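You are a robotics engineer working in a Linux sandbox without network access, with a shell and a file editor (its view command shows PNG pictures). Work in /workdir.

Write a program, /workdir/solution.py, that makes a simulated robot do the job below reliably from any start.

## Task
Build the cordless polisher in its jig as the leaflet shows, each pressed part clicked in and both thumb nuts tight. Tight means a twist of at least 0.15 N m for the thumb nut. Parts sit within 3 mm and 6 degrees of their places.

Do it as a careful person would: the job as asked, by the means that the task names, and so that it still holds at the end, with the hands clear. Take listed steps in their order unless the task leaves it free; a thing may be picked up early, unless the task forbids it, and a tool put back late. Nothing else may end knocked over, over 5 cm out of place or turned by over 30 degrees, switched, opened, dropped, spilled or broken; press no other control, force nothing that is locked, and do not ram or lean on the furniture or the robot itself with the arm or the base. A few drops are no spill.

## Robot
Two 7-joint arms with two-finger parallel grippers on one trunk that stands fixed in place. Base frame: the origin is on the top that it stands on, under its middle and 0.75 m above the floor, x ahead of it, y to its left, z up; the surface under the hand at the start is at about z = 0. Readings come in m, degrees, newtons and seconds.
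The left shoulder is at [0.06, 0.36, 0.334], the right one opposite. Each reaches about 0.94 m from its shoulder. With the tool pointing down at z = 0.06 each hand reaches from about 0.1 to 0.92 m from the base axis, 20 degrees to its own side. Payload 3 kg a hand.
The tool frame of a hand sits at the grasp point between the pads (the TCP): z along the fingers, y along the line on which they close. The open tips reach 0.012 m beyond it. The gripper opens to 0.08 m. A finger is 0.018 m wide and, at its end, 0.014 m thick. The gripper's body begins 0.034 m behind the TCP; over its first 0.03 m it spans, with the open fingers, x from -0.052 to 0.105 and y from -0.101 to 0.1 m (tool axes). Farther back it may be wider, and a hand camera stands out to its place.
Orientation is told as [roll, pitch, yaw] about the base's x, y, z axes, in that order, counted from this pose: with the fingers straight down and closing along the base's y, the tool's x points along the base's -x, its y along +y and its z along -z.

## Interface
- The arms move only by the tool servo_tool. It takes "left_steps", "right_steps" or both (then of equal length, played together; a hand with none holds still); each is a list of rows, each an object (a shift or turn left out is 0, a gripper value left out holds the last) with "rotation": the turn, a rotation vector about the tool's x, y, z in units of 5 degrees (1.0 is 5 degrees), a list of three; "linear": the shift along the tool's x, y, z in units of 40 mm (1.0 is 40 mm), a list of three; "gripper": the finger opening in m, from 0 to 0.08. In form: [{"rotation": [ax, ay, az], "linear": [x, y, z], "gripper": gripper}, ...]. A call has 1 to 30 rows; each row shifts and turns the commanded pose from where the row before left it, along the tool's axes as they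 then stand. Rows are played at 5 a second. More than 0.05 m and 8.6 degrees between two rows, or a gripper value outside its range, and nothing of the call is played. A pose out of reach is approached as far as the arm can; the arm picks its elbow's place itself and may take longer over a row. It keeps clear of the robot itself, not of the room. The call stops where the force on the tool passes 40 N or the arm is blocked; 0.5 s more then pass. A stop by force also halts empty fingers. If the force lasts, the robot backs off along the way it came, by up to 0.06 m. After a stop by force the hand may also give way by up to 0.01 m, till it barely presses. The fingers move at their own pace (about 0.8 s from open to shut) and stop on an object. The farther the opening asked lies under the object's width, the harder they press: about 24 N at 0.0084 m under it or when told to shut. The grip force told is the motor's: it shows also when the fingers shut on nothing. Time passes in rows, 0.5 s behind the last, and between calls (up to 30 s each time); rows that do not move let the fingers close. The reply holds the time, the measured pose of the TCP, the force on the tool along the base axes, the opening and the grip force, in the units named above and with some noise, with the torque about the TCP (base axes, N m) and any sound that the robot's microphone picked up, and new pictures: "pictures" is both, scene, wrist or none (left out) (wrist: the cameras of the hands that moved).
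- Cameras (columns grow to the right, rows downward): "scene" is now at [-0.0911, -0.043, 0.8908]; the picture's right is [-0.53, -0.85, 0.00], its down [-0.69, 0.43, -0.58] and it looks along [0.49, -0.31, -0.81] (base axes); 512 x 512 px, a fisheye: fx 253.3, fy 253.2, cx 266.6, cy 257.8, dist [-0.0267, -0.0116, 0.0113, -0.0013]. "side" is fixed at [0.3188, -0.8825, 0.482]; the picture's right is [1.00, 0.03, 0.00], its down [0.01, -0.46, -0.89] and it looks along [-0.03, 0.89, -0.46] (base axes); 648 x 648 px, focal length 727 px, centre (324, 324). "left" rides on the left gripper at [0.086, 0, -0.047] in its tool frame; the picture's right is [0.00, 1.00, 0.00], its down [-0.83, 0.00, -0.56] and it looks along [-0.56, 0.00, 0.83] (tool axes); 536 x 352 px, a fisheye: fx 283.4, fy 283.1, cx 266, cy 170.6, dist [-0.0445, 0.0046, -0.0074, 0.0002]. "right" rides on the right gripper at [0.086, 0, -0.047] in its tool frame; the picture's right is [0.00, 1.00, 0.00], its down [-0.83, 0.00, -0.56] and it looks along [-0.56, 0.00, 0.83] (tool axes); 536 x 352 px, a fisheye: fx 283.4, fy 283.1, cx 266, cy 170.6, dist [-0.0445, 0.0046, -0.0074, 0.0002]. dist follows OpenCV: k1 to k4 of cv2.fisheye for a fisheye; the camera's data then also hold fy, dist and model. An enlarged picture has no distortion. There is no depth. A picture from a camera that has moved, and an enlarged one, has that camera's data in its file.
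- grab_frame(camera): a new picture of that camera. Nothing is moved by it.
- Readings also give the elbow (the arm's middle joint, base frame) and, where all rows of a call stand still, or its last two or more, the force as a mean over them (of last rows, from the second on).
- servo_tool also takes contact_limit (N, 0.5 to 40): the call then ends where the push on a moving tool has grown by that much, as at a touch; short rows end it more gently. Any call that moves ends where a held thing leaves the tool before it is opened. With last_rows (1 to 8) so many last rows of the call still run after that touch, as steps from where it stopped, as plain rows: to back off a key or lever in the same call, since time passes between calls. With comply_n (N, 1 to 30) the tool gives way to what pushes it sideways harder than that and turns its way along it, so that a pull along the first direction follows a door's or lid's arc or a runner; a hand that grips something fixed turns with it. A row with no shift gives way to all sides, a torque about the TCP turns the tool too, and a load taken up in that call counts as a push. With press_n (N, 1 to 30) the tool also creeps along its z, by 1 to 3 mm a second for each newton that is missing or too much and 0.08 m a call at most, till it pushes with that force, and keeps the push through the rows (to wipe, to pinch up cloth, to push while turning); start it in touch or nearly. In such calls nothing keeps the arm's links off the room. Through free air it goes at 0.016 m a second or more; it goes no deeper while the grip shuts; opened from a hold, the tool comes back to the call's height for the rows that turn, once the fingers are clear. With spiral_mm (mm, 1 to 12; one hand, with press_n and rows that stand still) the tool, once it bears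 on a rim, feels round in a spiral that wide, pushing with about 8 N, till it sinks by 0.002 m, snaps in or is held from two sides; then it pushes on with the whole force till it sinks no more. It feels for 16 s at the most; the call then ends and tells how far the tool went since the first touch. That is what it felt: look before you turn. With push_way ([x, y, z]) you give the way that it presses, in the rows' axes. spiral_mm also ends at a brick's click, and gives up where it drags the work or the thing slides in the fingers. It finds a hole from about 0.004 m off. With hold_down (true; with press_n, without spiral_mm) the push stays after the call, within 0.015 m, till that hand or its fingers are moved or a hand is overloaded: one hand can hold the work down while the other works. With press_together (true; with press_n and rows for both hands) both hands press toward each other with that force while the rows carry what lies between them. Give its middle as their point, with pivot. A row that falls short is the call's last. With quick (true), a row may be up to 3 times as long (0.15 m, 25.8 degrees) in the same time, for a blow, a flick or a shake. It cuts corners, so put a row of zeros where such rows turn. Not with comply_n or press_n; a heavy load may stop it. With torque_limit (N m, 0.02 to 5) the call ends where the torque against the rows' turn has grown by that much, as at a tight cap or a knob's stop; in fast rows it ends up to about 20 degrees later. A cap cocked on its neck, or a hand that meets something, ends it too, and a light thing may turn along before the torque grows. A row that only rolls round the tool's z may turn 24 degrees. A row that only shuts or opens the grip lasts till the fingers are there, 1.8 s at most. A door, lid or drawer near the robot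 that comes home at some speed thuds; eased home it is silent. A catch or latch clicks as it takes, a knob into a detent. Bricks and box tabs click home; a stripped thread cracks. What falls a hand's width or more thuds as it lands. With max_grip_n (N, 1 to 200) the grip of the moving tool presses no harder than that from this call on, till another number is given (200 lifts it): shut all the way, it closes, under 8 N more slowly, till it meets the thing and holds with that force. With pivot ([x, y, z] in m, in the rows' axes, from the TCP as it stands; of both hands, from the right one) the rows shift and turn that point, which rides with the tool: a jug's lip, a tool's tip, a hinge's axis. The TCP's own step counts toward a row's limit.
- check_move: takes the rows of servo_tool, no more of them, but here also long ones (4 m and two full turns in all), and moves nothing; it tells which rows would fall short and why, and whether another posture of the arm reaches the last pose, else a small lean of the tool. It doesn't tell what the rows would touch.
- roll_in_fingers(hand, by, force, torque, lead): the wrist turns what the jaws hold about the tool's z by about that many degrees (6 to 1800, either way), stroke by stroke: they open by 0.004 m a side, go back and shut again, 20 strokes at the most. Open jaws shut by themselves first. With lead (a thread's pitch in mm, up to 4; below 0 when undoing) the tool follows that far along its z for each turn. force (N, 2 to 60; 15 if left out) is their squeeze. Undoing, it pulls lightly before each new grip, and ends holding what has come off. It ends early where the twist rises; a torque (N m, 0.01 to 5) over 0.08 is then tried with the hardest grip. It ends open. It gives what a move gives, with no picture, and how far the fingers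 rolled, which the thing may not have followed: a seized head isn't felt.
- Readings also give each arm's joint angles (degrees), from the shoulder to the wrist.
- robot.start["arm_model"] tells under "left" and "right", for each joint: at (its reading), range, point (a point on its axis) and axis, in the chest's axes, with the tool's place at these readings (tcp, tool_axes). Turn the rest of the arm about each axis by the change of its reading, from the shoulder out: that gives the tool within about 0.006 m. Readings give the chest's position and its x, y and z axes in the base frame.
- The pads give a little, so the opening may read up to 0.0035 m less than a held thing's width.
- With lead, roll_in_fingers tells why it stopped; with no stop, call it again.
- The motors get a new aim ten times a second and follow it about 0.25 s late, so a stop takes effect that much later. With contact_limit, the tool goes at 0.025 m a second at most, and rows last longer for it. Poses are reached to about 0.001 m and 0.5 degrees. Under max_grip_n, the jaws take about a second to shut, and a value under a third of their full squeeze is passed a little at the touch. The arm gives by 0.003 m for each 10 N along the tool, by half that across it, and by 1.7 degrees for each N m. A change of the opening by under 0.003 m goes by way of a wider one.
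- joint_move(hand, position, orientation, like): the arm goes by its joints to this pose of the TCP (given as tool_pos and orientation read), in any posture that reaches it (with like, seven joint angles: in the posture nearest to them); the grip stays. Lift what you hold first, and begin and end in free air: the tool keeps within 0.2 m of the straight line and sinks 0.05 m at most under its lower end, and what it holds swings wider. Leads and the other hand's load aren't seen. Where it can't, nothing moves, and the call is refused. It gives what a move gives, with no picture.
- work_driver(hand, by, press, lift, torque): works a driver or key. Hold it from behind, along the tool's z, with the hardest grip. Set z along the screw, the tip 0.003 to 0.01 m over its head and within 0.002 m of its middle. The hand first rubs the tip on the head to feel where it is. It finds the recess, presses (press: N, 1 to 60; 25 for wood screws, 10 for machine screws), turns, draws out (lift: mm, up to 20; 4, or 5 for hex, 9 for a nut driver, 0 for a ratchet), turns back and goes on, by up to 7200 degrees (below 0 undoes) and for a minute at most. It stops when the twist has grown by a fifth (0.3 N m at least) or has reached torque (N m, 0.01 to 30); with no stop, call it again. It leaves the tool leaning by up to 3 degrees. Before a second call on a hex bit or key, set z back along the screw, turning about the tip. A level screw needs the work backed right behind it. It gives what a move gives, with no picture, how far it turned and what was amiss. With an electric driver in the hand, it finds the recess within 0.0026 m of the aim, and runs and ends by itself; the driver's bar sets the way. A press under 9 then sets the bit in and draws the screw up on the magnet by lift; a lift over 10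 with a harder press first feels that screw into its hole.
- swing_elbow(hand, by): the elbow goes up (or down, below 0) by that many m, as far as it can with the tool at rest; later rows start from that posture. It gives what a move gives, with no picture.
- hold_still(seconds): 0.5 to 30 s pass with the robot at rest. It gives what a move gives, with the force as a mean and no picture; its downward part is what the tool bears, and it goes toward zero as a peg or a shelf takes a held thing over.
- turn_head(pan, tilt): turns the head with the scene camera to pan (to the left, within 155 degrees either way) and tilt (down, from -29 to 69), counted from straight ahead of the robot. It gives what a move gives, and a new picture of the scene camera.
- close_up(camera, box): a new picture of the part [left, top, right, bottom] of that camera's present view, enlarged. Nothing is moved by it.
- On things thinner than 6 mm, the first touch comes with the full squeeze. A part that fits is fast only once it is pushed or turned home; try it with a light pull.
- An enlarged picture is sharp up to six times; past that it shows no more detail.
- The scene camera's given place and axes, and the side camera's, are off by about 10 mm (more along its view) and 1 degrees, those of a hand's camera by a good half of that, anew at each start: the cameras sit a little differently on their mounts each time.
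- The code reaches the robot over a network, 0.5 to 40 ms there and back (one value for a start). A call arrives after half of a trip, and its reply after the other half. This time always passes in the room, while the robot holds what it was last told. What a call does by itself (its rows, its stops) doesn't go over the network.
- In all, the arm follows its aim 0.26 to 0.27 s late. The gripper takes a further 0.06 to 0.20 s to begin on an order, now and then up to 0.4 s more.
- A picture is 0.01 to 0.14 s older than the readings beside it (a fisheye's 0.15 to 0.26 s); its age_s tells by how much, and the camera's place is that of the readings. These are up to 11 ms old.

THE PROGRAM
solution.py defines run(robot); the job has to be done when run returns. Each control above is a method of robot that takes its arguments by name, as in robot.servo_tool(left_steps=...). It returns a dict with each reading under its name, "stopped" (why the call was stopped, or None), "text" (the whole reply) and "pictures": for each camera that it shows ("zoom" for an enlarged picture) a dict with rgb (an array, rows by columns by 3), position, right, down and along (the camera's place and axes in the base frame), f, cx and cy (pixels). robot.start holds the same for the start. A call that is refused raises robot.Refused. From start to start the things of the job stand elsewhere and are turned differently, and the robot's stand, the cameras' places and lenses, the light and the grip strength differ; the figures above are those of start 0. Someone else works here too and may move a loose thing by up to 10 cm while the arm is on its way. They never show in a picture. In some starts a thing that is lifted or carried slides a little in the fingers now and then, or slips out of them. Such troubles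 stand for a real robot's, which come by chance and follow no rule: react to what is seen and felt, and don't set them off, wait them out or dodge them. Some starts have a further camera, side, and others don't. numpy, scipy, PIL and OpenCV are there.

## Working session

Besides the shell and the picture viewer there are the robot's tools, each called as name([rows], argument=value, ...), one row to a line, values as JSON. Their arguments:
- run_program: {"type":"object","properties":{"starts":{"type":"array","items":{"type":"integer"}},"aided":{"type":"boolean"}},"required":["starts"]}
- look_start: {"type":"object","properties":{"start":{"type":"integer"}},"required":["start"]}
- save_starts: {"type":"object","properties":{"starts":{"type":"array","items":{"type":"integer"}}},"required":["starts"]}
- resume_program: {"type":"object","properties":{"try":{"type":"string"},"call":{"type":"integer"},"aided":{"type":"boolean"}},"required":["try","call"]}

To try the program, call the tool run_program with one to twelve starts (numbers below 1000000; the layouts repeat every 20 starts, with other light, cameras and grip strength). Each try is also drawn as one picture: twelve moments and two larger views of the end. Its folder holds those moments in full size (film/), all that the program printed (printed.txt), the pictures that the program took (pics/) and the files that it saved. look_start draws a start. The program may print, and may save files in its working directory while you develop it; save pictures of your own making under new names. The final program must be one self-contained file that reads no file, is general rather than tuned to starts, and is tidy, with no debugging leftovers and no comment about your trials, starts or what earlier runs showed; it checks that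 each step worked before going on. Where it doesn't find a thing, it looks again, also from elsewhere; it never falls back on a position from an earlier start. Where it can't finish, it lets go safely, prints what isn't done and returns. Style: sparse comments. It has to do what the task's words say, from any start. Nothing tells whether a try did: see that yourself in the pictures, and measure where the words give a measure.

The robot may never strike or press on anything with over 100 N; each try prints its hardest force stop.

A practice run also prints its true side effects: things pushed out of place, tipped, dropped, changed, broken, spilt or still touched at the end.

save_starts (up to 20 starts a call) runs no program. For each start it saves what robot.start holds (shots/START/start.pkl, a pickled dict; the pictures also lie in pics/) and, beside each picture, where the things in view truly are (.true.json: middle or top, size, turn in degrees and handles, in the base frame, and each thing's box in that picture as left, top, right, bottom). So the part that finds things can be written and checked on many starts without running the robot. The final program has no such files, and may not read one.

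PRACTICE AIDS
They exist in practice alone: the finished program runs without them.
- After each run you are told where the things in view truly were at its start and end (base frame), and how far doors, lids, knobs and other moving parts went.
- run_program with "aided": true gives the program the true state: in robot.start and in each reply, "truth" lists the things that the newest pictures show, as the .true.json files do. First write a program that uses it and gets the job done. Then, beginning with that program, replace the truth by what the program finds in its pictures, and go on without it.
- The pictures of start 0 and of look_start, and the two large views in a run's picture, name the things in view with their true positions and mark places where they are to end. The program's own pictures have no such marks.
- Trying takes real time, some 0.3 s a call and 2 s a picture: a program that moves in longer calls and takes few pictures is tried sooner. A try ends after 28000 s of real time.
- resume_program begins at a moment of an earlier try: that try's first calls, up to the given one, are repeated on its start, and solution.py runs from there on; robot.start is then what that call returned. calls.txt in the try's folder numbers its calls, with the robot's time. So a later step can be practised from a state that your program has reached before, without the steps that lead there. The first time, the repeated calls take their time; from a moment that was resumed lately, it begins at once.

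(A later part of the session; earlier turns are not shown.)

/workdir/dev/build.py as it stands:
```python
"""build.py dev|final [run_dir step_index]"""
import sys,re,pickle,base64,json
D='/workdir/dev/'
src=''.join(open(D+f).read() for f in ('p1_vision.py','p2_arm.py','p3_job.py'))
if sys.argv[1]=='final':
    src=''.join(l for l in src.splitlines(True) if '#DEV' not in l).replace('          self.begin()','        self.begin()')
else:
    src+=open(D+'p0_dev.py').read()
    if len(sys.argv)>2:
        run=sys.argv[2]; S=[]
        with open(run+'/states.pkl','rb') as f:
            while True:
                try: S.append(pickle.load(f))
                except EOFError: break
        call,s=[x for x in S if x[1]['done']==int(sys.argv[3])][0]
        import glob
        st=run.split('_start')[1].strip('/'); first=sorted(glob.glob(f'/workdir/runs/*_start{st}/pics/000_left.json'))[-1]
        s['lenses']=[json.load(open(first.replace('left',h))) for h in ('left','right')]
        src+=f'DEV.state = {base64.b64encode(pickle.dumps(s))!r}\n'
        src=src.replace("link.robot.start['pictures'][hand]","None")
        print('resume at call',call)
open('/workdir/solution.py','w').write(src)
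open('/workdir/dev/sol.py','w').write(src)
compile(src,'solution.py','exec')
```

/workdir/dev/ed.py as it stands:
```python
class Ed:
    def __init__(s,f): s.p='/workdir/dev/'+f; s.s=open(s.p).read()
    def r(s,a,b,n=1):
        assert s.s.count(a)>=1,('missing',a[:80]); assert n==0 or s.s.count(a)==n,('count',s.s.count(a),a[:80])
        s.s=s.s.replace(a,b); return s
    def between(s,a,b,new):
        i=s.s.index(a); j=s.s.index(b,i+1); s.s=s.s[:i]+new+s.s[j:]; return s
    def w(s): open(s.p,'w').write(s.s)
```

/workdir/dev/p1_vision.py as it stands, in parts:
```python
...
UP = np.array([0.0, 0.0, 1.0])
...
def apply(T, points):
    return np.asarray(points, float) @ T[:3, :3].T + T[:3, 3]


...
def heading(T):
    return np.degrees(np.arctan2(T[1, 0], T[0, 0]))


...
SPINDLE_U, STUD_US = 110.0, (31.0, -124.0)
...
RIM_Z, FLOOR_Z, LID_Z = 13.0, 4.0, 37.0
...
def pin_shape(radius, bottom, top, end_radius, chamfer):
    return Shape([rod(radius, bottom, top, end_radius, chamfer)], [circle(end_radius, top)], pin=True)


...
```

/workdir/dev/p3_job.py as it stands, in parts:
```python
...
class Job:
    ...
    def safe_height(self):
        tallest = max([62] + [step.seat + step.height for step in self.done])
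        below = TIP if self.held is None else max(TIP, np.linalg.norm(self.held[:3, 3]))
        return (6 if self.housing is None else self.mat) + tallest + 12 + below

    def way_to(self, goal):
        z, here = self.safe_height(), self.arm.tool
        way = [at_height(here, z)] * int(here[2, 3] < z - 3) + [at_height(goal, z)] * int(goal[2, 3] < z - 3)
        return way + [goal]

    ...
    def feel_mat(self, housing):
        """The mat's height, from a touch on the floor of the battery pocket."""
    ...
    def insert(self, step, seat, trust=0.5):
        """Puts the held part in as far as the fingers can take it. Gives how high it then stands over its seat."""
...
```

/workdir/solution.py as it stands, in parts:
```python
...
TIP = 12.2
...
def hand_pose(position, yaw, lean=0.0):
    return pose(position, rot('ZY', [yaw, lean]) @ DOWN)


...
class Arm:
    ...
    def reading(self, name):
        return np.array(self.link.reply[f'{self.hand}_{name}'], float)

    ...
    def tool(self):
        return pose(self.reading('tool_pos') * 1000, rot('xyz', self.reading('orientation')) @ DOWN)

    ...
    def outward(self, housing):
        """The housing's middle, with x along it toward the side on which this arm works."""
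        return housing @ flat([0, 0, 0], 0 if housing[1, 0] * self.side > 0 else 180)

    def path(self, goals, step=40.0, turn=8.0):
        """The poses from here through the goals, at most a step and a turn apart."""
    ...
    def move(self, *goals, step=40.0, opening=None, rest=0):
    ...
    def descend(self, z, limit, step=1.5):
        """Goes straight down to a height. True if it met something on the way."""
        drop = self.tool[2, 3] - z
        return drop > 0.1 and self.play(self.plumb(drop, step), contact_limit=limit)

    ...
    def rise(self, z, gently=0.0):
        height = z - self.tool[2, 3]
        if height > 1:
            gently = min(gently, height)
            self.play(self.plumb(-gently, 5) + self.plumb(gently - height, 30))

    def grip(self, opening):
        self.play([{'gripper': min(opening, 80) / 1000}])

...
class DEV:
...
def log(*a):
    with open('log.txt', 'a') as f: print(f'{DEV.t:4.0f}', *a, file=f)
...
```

run_program(starts=[1,2,3,4,5,6], aided=true)

```text
start 1: the program ran to its end; ended at 588 s after 387 calls; force stops 8, the hardest at 40 N; side effects: none; picture: runs/029_start1/film.png
truly, at the start (base frame, m): ball bearing middle [0.307, 0.155, 0.012], turned -90.0 degrees; spindle bush middle [0.227, 0.215, 0.012], turned -90.0 degrees; motor middle [0.227, 0.285, 0.017], turned -90.0 degrees; battery pack middle [0.302, 0.355, 0.016], turned -90.0 degrees; top shell middle [0.316, -0.327, 0.018], turned -90.0 degrees; balance ring middle [0.227, 0.355, 0.012], turned -90.0 degrees; geared spindle middle [0.232, 0.155, 0.035], turned -90.0 degrees; speed control middle [0.307, 0.215, 0.028], turned -90.0 degrees; switch middle [0.307, 0.27, 0.028], turned -90.0 degrees; thumb nut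 middle [0.227, -0.21, 0.012], turned -90.0 degrees; thumb nut middle [0.227, -0.265, 0.012], turned -90.0 degrees; speed wheel middle [0.209, 0.06, 0.012], turned -90.0 degrees; power button middle [0.209, -0.12, 0.012], turned -90.0 degrees; backing plate middle [0.23, -0.345, 0.02], turned -90.0 degrees; polishing pad middle [0.23, -0.43, 0.017], turned -90.0 degrees; white helmet right vent slider middle [0.702, -0.182, 0.246], slid to -0.0 (shut 0.0, open 0.009)
truly, at the end (base frame, m): ball bearing middle [0.307, 0.155, 0.012], turned -90.0 degrees; spindle bush middle [0.227, 0.215, 0.012], turned -90.0 degrees; motor middle [0.227, 0.285, 0.017], turned -90.0 degrees; battery pack middle [0.302, 0.355, 0.016], turned -90.0 degrees; top shell middle [0.316, -0.327, 0.018], turned -90.0 degrees; balance ring middle [0.227, 0.355, 0.012], turned -90.0 degrees; geared spindle middle [0.232, 0.155, 0.035], turned -90.0 degrees; speed control middle [0.307, 0.215, 0.028], turned -90.0 degrees; switch middle [0.307, 0.27, 0.028], turned -90.0 degrees; thumb nut middle [0.227, -0.21, 0.012], turned -90.0 degrees; thumb nut middle [0.227, -0.265, 0.012], turned -90.0 degrees; speed wheel middle [0.209, 0.06, 0.012], turned -90.0 degrees; power button middle [0.209, -0.12, 0.012], turned -90.0 degrees; backing plate middle [0.23, -0.345, 0.02], turned -90.0 degrees; polishing pad middle [0.23, -0.43, 0.017], turned -90.0 degrees; polisher housing middle [0.272, -0.031, 0.03], turned -90.0 degrees
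truly, parts that move: white helmet right vent slider slides from 0 (shut) to 9 (open) mm: -0 at the start, -0 to -0 on the way, -0 at the end; red helmet visor turns from 0 (shut) to 75 (open) degrees: 39.6 at the start, 39.6 to 39.6 on the way, 39.6 at the end

start 2: the program ran to its end; ended at 574 s after 387 calls; force stops 5, the hardest at 40 N; side effects: none; picture: runs/029_start2/film.png
truly, at the start (base frame, m): ball bearing middle [0.307, 0.155, 0.012], turned -90.0 degrees; spindle bush middle [0.227, 0.215, 0.012], turned -90.0 degrees; motor middle [0.227, 0.285, 0.017], turned -90.0 degrees; battery pack middle [0.302, 0.355, 0.016], turned -90.0 degrees; top shell middle [0.316, -0.327, 0.018], turned -90.0 degrees; balance ring middle [0.227, 0.355, 0.012], turned -90.0 degrees; geared spindle middle [0.232, 0.155, 0.035], turned -90.0 degrees; speed control middle [0.307, 0.215, 0.028], turned -90.0 degrees; switch middle [0.307, 0.27, 0.028], turned -90.0 degrees; thumb nut middle [0.227, -0.21, 0.012], turned -90.0 degrees; thumb nut middle [0.227, -0.265, 0.012], turned -90.0 degrees; speed wheel middle [0.209, 0.06, 0.012], turned -90.0 degrees; power button middle [0.209, -0.12, 0.012], turned -90.0 degrees; backing plate middle [0.23, -0.345, 0.02], turned -90.0 degrees; polishing pad middle [0.23, -0.43, 0.017], turned -90.0 degrees; white helmet right vent slider middle [0.702, -0.182, 0.246], slid to -0.0 (shut 0.0, open 0.009)
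truly, at the end (base frame, m): ball bearing middle [0.307, 0.155, 0.012], turned -90.0 degrees; spindle bush middle [0.227, 0.215, 0.012], turned -90.0 degrees; motor middle [0.227, 0.285, 0.017], turned -90.0 degrees; battery pack middle [0.302, 0.355, 0.016], turned -90.0 degrees; top shell middle [0.316, -0.327, 0.018], turned -90.0 degrees; balance ring middle [0.227, 0.355, 0.012], turned -90.0 degrees; geared spindle middle [0.232, 0.155, 0.035], turned -90.0 degrees; speed control middle [0.307, 0.215, 0.028], turned -90.0 degrees; switch middle [0.307, 0.27, 0.028], turned -90.0 degrees; thumb nut middle [0.227, -0.21, 0.012], turned -90.0 degrees; thumb nut middle [0.227, -0.265, 0.012], turned -90.0 degrees; speed wheel middle [0.209, 0.06, 0.012], turned -90.0 degrees; power button middle [0.209, -0.12, 0.012], turned -90.0 degrees; backing plate middle [0.23, -0.345, 0.02], turned -90.0 degrees; polishing pad middle [0.23, -0.43, 0.017], turned -90.0 degrees; polisher housing middle [0.272, -0.031, 0.03], turned -90.0 degrees
truly, parts that move: white helmet right vent slider slides from 0 (shut) to 9 (open) mm: -0 at the start, -0 to -0 on the way, -0 at the end; red helmet visor turns from 0 (shut) to 75 (open) degrees: 39.6 at the start, 39.6 to 39.6 on the way, 39.6 at the end

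start 3: the program ran to its end; ended at 578 s after 387 calls; force stops 4, the hardest at 40 N; side effects: none; picture: runs/029_start3/film.png
truly, at the start (base frame, m): ball bearing middle [0.307, 0.155, 0.012], turned -90.0 degrees; spindle bush middle [0.227, 0.215, 0.012], turned -90.0 degrees; motor middle [0.227, 0.285, 0.017], turned -90.0 degrees; battery pack middle [0.302, 0.355, 0.016], turned -90.0 degrees; top shell middle [0.316, -0.327, 0.018], turned -90.0 degrees; balance ring middle [0.227, 0.355, 0.012], turned -90.0 degrees; geared spindle middle [0.232, 0.155, 0.035], turned -90.0 degrees; speed control middle [0.307, 0.215, 0.028], turned -90.0 degrees; switch middle [0.307, 0.27, 0.028], turned -90.0 degrees; thumb nut middle [0.227, -0.21, 0.012], turned -90.0 degrees; thumb nut middle [0.227, -0.265, 0.012], turned -90.0 degrees; speed wheel middle [0.209, 0.06, 0.012], turned -90.0 degrees; power button middle [0.209, -0.12, 0.012], turned -90.0 degrees; backing plate middle [0.23, -0.345, 0.02], turned -90.0 degrees; polishing pad middle [0.23, -0.43, 0.017], turned -90.0 degrees; white helmet right vent slider middle [0.702, -0.182, 0.246], slid to -0.0 (shut 0.0, open 0.009)
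truly, at the end (base frame, m): ball bearing middle [0.307, 0.155, 0.012], turned -90.0 degrees; spindle bush middle [0.227, 0.215, 0.012], turned -90.0 degrees; motor middle [0.227, 0.285, 0.017], turned -90.0 degrees; battery pack middle [0.302, 0.355, 0.016], turned -90.0 degrees; top shell middle [0.316, -0.327, 0.018], turned -90.0 degrees; balance ring middle [0.227, 0.355, 0.012], turned -90.0 degrees; geared spindle middle [0.232, 0.155, 0.035], turned -90.0 degrees; speed control middle [0.307, 0.215, 0.028], turned -90.0 degrees; switch middle [0.307, 0.27, 0.028], turned -90.0 degrees; thumb nut middle [0.227, -0.21, 0.012], turned -90.0 degrees; thumb nut middle [0.227, -0.265, 0.012], turned -90.0 degrees; speed wheel middle [0.209, 0.06, 0.012], turned -90.0 degrees; power button middle [0.209, -0.12, 0.012], turned -90.0 degrees; backing plate middle [0.23, -0.345, 0.02], turned -90.0 degrees; polishing pad middle [0.23, -0.43, 0.017], turned -90.0 degrees; polisher housing middle [0.273, -0.031, 0.03], turned -90.0 degrees
truly, parts that move: white helmet right vent slider slides from 0 (shut) to 9 (open) mm: -0 at the start, -0 to -0 on the way, -0 at the end; red helmet right vent slider slides from 0 (shut) to 9 (open) mm: -0 at the start, -0 to -0 on the way, -0 at the end

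start 4: the program ran to its end; ended at 590 s after 387 calls; force stops 5, the hardest at 40 N; side effects: none; picture: runs/029_start4/film.png
truly, at the start (base frame, m): ball bearing middle [0.307, 0.155, 0.012], turned -90.0 degrees; spindle bush middle [0.227, 0.215, 0.012], turned -90.0 degrees; motor middle [0.227, 0.285, 0.017], turned -90.0 degrees; battery pack middle [0.302, 0.355, 0.016], turned -90.0 degrees; top shell middle [0.316, -0.327, 0.018], turned -90.0 degrees; balance ring middle [0.227, 0.355, 0.012], turned -90.0 degrees; geared spindle middle [0.232, 0.155, 0.035], turned -90.0 degrees; speed control middle [0.307, 0.215, 0.028], turned -90.0 degrees; switch middle [0.307, 0.27, 0.028], turned -90.0 degrees; thumb nut middle [0.227, -0.21, 0.012], turned -90.0 degrees; thumb nut middle [0.227, -0.265, 0.012], turned -90.0 degrees; speed wheel middle [0.209, 0.06, 0.012], turned -90.0 degrees; power button middle [0.209, -0.12, 0.012], turned -90.0 degrees; backing plate middle [0.23, -0.345, 0.02], turned -90.0 degrees; polishing pad middle [0.23, -0.43, 0.017], turned -90.0 degrees; white helmet right vent slider middle [0.702, -0.182, 0.246], slid to -0.0 (shut 0.0, open 0.009)
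truly, at the end (base frame, m): ball bearing middle [0.307, 0.155, 0.012], turned -90.0 degrees; spindle bush middle [0.227, 0.215, 0.012], turned -90.0 degrees; motor middle [0.227, 0.285, 0.017], turned -90.0 degrees; battery pack middle [0.302, 0.355, 0.016], turned -90.0 degrees; top shell middle [0.316, -0.327, 0.018], turned -90.0 degrees; balance ring middle [0.227, 0.355, 0.012], turned -90.0 degrees; geared spindle middle [0.232, 0.155, 0.035], turned -90.0 degrees; speed control middle [0.307, 0.215, 0.028], turned -90.0 degrees; switch middle [0.307, 0.27, 0.028], turned -90.0 degrees; thumb nut middle [0.227, -0.21, 0.012], turned -90.0 degrees; thumb nut middle [0.227, -0.265, 0.012], turned -90.0 degrees; speed wheel middle [0.209, 0.06, 0.012], turned -90.0 degrees; power button middle [0.209, -0.12, 0.012], turned -90.0 degrees; backing plate middle [0.23, -0.345, 0.02], turned -90.0 degrees; polishing pad middle [0.23, -0.43, 0.017], turned -90.0 degrees; polisher housing middle [0.272, -0.031, 0.03], turned -90.0 degrees
truly, parts that move: white helmet right vent slider slides from 0 (shut) to 9 (open) mm: -0 at the start, -0 to -0 on the way, -0 at the end; red helmet right vent slider slides from 0 (shut) to 9 (open) mm: -0 at the start, -0 to -0 on the way, -0 at the end

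start 5: the program ran to its end; ended at 586 s after 387 calls; force stops 6, the hardest at 40 N; side effects: none; picture: runs/029_start5/film.png
truly, at the start (base frame, m): ball bearing middle [0.307, 0.155, 0.012], turned -90.0 degrees; spindle bush middle [0.227, 0.215, 0.012], turned -90.0 degrees; motor middle [0.227, 0.285, 0.017], turned -90.0 degrees; battery pack middle [0.302, 0.355, 0.016], turned -90.0 degrees; top shell middle [0.316, -0.327, 0.018], turned -90.0 degrees; balance ring middle [0.227, 0.355, 0.012], turned -90.0 degrees; geared spindle middle [0.232, 0.155, 0.035], turned -90.0 degrees; speed control middle [0.307, 0.215, 0.028], turned -90.0 degrees; switch middle [0.307, 0.27, 0.028], turned -90.0 degrees; thumb nut middle [0.227, -0.21, 0.012], turned -90.0 degrees; thumb nut middle [0.227, -0.265, 0.012], turned -90.0 degrees; speed wheel middle [0.209, 0.06, 0.012], turned -90.0 degrees; power button middle [0.209, -0.12, 0.012], turned -90.0 degrees; backing plate middle [0.23, -0.345, 0.02], turned -90.0 degrees; polishing pad middle [0.23, -0.43, 0.017], turned -90.0 degrees; red helmet right vent slider middle [0.643, 0.419, 0.207], slid to -0.0 (shut 0.0, open 0.009)
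truly, at the end (base frame, m): ball bearing middle [0.307, 0.155, 0.012], turned -90.0 degrees; spindle bush middle [0.227, 0.215, 0.012], turned -90.0 degrees; motor middle [0.227, 0.285, 0.017], turned -90.0 degrees; battery pack middle [0.302, 0.355, 0.016], turned -90.0 degrees; top shell middle [0.316, -0.327, 0.018], turned -90.0 degrees; balance ring middle [0.227, 0.355, 0.012], turned -90.0 degrees; geared spindle middle [0.232, 0.155, 0.035], turned -90.0 degrees; speed control middle [0.307, 0.215, 0.028], turned -90.0 degrees; switch middle [0.307, 0.27, 0.028], turned -90.0 degrees; thumb nut middle [0.227, -0.21, 0.012], turned -90.0 degrees; thumb nut middle [0.227, -0.265, 0.012], turned -90.0 degrees; speed wheel middle [0.209, 0.06, 0.012], turned -90.0 degrees; power button middle [0.209, -0.12, 0.012], turned -90.0 degrees; backing plate middle [0.23, -0.345, 0.02], turned -90.0 degrees; polishing pad middle [0.23, -0.43, 0.017], turned -90.0 degrees; polisher housing middle [0.273, -0.031, 0.03], turned -90.0 degrees
truly, parts that move: red helmet right vent slider slides from 0 (shut) to 9 (open) mm: -0 at the start, -0 to -0 on the way, -0 at the end; white helmet right vent slider slides from 0 (shut) to 9 (open) mm: -0 at the start, -0 to -0 on the way, -0 at the end

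start 6: the program ran to its end; ended at 593 s after 387 calls; force stops 5, the hardest at 40 N; side effects: none; picture: runs/029_start6/film.png
truly, at the start (base frame, m): ball bearing middle [0.307, 0.155, 0.012], turned -90.0 degrees; spindle bush middle [0.227, 0.215, 0.012], turned -90.0 degrees; motor middle [0.227, 0.285, 0.017], turned -90.0 degrees; battery pack middle [0.302, 0.355, 0.016], turned -90.0 degrees; top shell middle [0.316, -0.327, 0.018], turned -90.0 degrees; balance ring middle [0.227, 0.355, 0.012], turned -90.0 degrees; geared spindle middle [0.232, 0.155, 0.035], turned -90.0 degrees; speed control middle [0.307, 0.215, 0.028], turned -90.0 degrees; switch middle [0.307, 0.27, 0.028], turned -90.0 degrees; thumb nut middle [0.227, -0.21, 0.012], turned -90.0 degrees; thumb nut middle [0.227, -0.265, 0.012], turned -90.0 degrees; speed wheel middle [0.209, 0.06, 0.012], turned -90.0 degrees; power button middle [0.209, -0.12, 0.012], turned -90.0 degrees; backing plate middle [0.23, -0.345, 0.02], turned -90.0 degrees; polishing pad middle [0.23, -0.43, 0.017], turned -90.0 degrees; white helmet right vent slider middle [0.702, -0.182, 0.246], slid to -0.0 (shut 0.0, open 0.009)
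truly, at the end (base frame, m): ball bearing middle [0.307, 0.155, 0.012], turned -90.0 degrees; spindle bush middle [0.227, 0.215, 0.012], turned -90.0 degrees; motor middle [0.227, 0.285, 0.017], turned -90.0 degrees; battery pack middle [0.302, 0.355, 0.016], turned -90.0 degrees; top shell middle [0.316, -0.327, 0.018], turned -90.0 degrees; balance ring middle [0.227, 0.355, 0.012], turned -90.0 degrees; geared spindle middle [0.232, 0.155, 0.035], turned -90.0 degrees; speed control middle [0.307, 0.215, 0.028], turned -90.0 degrees; switch middle [0.307, 0.27, 0.028], turned -90.0 degrees; thumb nut middle [0.227, -0.21, 0.012], turned -90.0 degrees; thumb nut middle [0.227, -0.265, 0.012], turned -90.0 degrees; speed wheel middle [0.209, 0.06, 0.012], turned -90.0 degrees; power button middle [0.209, -0.12, 0.012], turned -90.0 degrees; backing plate middle [0.23, -0.345, 0.02], turned -90.0 degrees; polishing pad middle [0.23, -0.43, 0.017], turned -90.0 degrees; polisher housing middle [0.272, -0.031, 0.03], turned -90.0 degrees
truly, parts that move: white helmet right vent slider slides from 0 (shut) to 9 (open) mm: -0 at the start, -0 to -0 on the way, -0 at the end; red helmet right vent slider slides from 0 (shut) to 9 (open) mm: -0 at the start, -0 to -0 on the way, -0 at the end
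```

```bash
cd /workdir; grep -h -E "SPIKE|TOUCH" runs/029_start*/log.txt | cut -c1-100
```

```text
  68 SPIKE floor stopped in row 10 (left hand): the force on the tool passed its limit at 40 N (the 
  74 SPIKE floor stopped in row 9 (left hand): the force on the tool passed its limit at 40 N (the r
 152 SPIKE floor stopped in row 9 (left hand): the force on the tool passed its limit at 40 N (the r
 162 SPIKE floor stopped in row 10 (left hand): the force on the tool passed its limit at 40 N (the 
 180 SPIKE floor stopped in row 9 (left hand): the force on the tool passed its limit at 40 N (the r
 183 SPIKE floor stopped in row 8 (left hand): the force on the tool passed its limit at 40 N (the r
 186 SPIKE floor stopped in row 8 (left hand): the force on the tool passed its limit at 40 N (the r
 229 TOUCH floor 6.07 0.13
 405 TOUCH stud 6.15 0.12
 478 SPIKE mat stopped in row 8 (left hand): the force on the tool passed its limit at 40 N (the rea
 586 TOUCH mat 6.17 0.12
  84 SPIKE floor stopped in row 10 (left hand): the force on the tool passed its limit at 40 N (the 
 170 SPIKE floor stopped in row 9 (left hand): the force on the tool passed its limit at 40 N (the r
 185 SPIKE floor stopped in row 9 (left hand): the force on the tool passed its limit at 40 N (the r
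 188 SPIKE floor stopped in row 8 (left hand): the force on the tool passed its limit at 40 N (the r
 204 SPIKE floor stopped in row 10 (left hand): the force on the tool passed its limit at 40 N (the 
 222 TOUCH floor 6.05 0.12
 394 TOUCH stud 6.09 0.10
 572 TOUCH mat 6.17 0.14
 138 SPIKE floor stopped in row 10 (left hand): the force on the tool passed its limit at 40 N (the 
 186 SPIKE floor stopped in row 9 (left hand): the force on the tool passed its limit at 40 N (the r
 207 SPIKE floor stopped in row 10 (left hand): the force on the tool passed its limit at 40 N (the 
 225 TOUCH floor 6.08 0.13
 398 TOUCH stud 6.12 0.11
 507 SPIKE mat stopped in row 7 (left hand): the force on the tool passed its limit at 40 N (the rea
 577 TOUCH mat 6.17 0.13
 120 SPIKE floor stopped in row 9 (left hand): the force on the tool passed its limit at 40 N (the r
 142 SPIKE floor stopped in row 11 (left hand): the force on the tool passed its limit at 40 N (the 
 222 SPIKE floor stopped in row 10 (left hand): the force on the tool passed its limit at 40 N (the 
 228 TOUCH floor 6.06 0.12
 407 TOUCH stud 6.13 0.10
 490 SPIKE mat stopped in row 8 (left hand): the force on the tool passed its limit at 40 N (the rea
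 496 SPIKE mat stopped in row 7 (left hand): the force on the tool passed its limit at 40 N (the rea
 589 TOUCH mat 6.19 0.10
 208 SPIKE floor stopped in row 8 (left hand): the force on the tool passed its limit at 40 N (the r
 226 TOUCH floor 6.05 0.12
 403 TOUCH stud 6.13 0.11
 424 SPIKE mat stopped in row 7 (left hand): the force on the tool passed its limit at 40 N (the rea
 441 SPIKE mat stopped in row 7 (left hand): the force on the tool passed its limit at 40 N (the rea
 486 SPIKE mat stopped in row 8 (left hand): the force on the tool passed its limit at 40 N (the rea
 537 SPIKE mat stopped in row 8 (left hand): the force on the tool passed its limit at 40 N (the rea
 570 SPIKE mat stopped in row 9 (left hand): the force on the tool passed its limit at 40 N (the rea
 585 TOUCH mat 6.15 0.12
  59 SPIKE floor stopped in row 9 (left hand): the force on the tool passed its limit at 40 N (the r
  69 SPIKE floor stopped in row 10 (left hand): the force on the tool passed its limit at 40 N (the 
 232 TOUCH floor 6.07 0.14
 407 TOUCH stud 6.14 0.09
 445 SPIKE mat stopped in row 8 (left hand): the force on the tool passed its limit at 40 N (the rea
 495 SPIKE mat stopped in row 7 (left hand): the force on the tool passed its limit at 40 N (the rea
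 523 SPIKE mat stopped in row 8 (left hand): the force on the tool passed its limit at 40 N (the rea
 592 TOUCH mat 6.15 0.11
```

```bash
cd /workdir; cat > /tmp/e2.py <<'EOF'
import sys; sys.path.insert(0,'/workdir/dev')
from ed import Ed
e=Ed('p3_job.py')
e.between("    def feel_mat(self, housing):","    def measure_studs",'''    def feel_mat(self, housing):
        """The mat's height, from a touch on a stud."""
        arm, top = self.arm, apply(housing, [STUD_US[0], 0, STUD_Z + TIP])
        arm.move(*self.way_to(hand_pose(top + 8 * UP, heading(arm.outward(housing)))), step=25, opening=0)
        touched = arm.descend(top[2] - 4, 4, 1)
        off = arm.tool[2, 3] - top[2]
        log('   floor', touched, '%.2f' % (housing[2, 3] + off), arm.reading('force'))  #DEV
        arm.rise(self.safe_height())
        arm.grip(80)
        return housing[2, 3] + off * (touched and abs(off) < 3)

''').w()
Ed('p1_vision.py').r("RIM_Z, FLOOR_Z, LID_Z = 13.0, 4.0, 37.0","RIM_Z, FLOOR_Z, LID_Z, STUD_Z = 13.0, 4.0, 37.0, 47.1").r("pin_shape(3, 38, 47.1, 1.95, 2)","pin_shape(3, 38, STUD_Z, 1.95, 2)").w()
EOF
python /tmp/e2.py; python dev/build.py final; python -m pyflakes solution.py 2>&1 | head; grep -n "DEV\|log(\|tag(" solution.py; wc solution.py; cp solution.py /tmp/final_v1.py; python dev/build.py dev
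```

```text
python3.13: No module named pyflakes
 1440  8682 69229 solution.py
```

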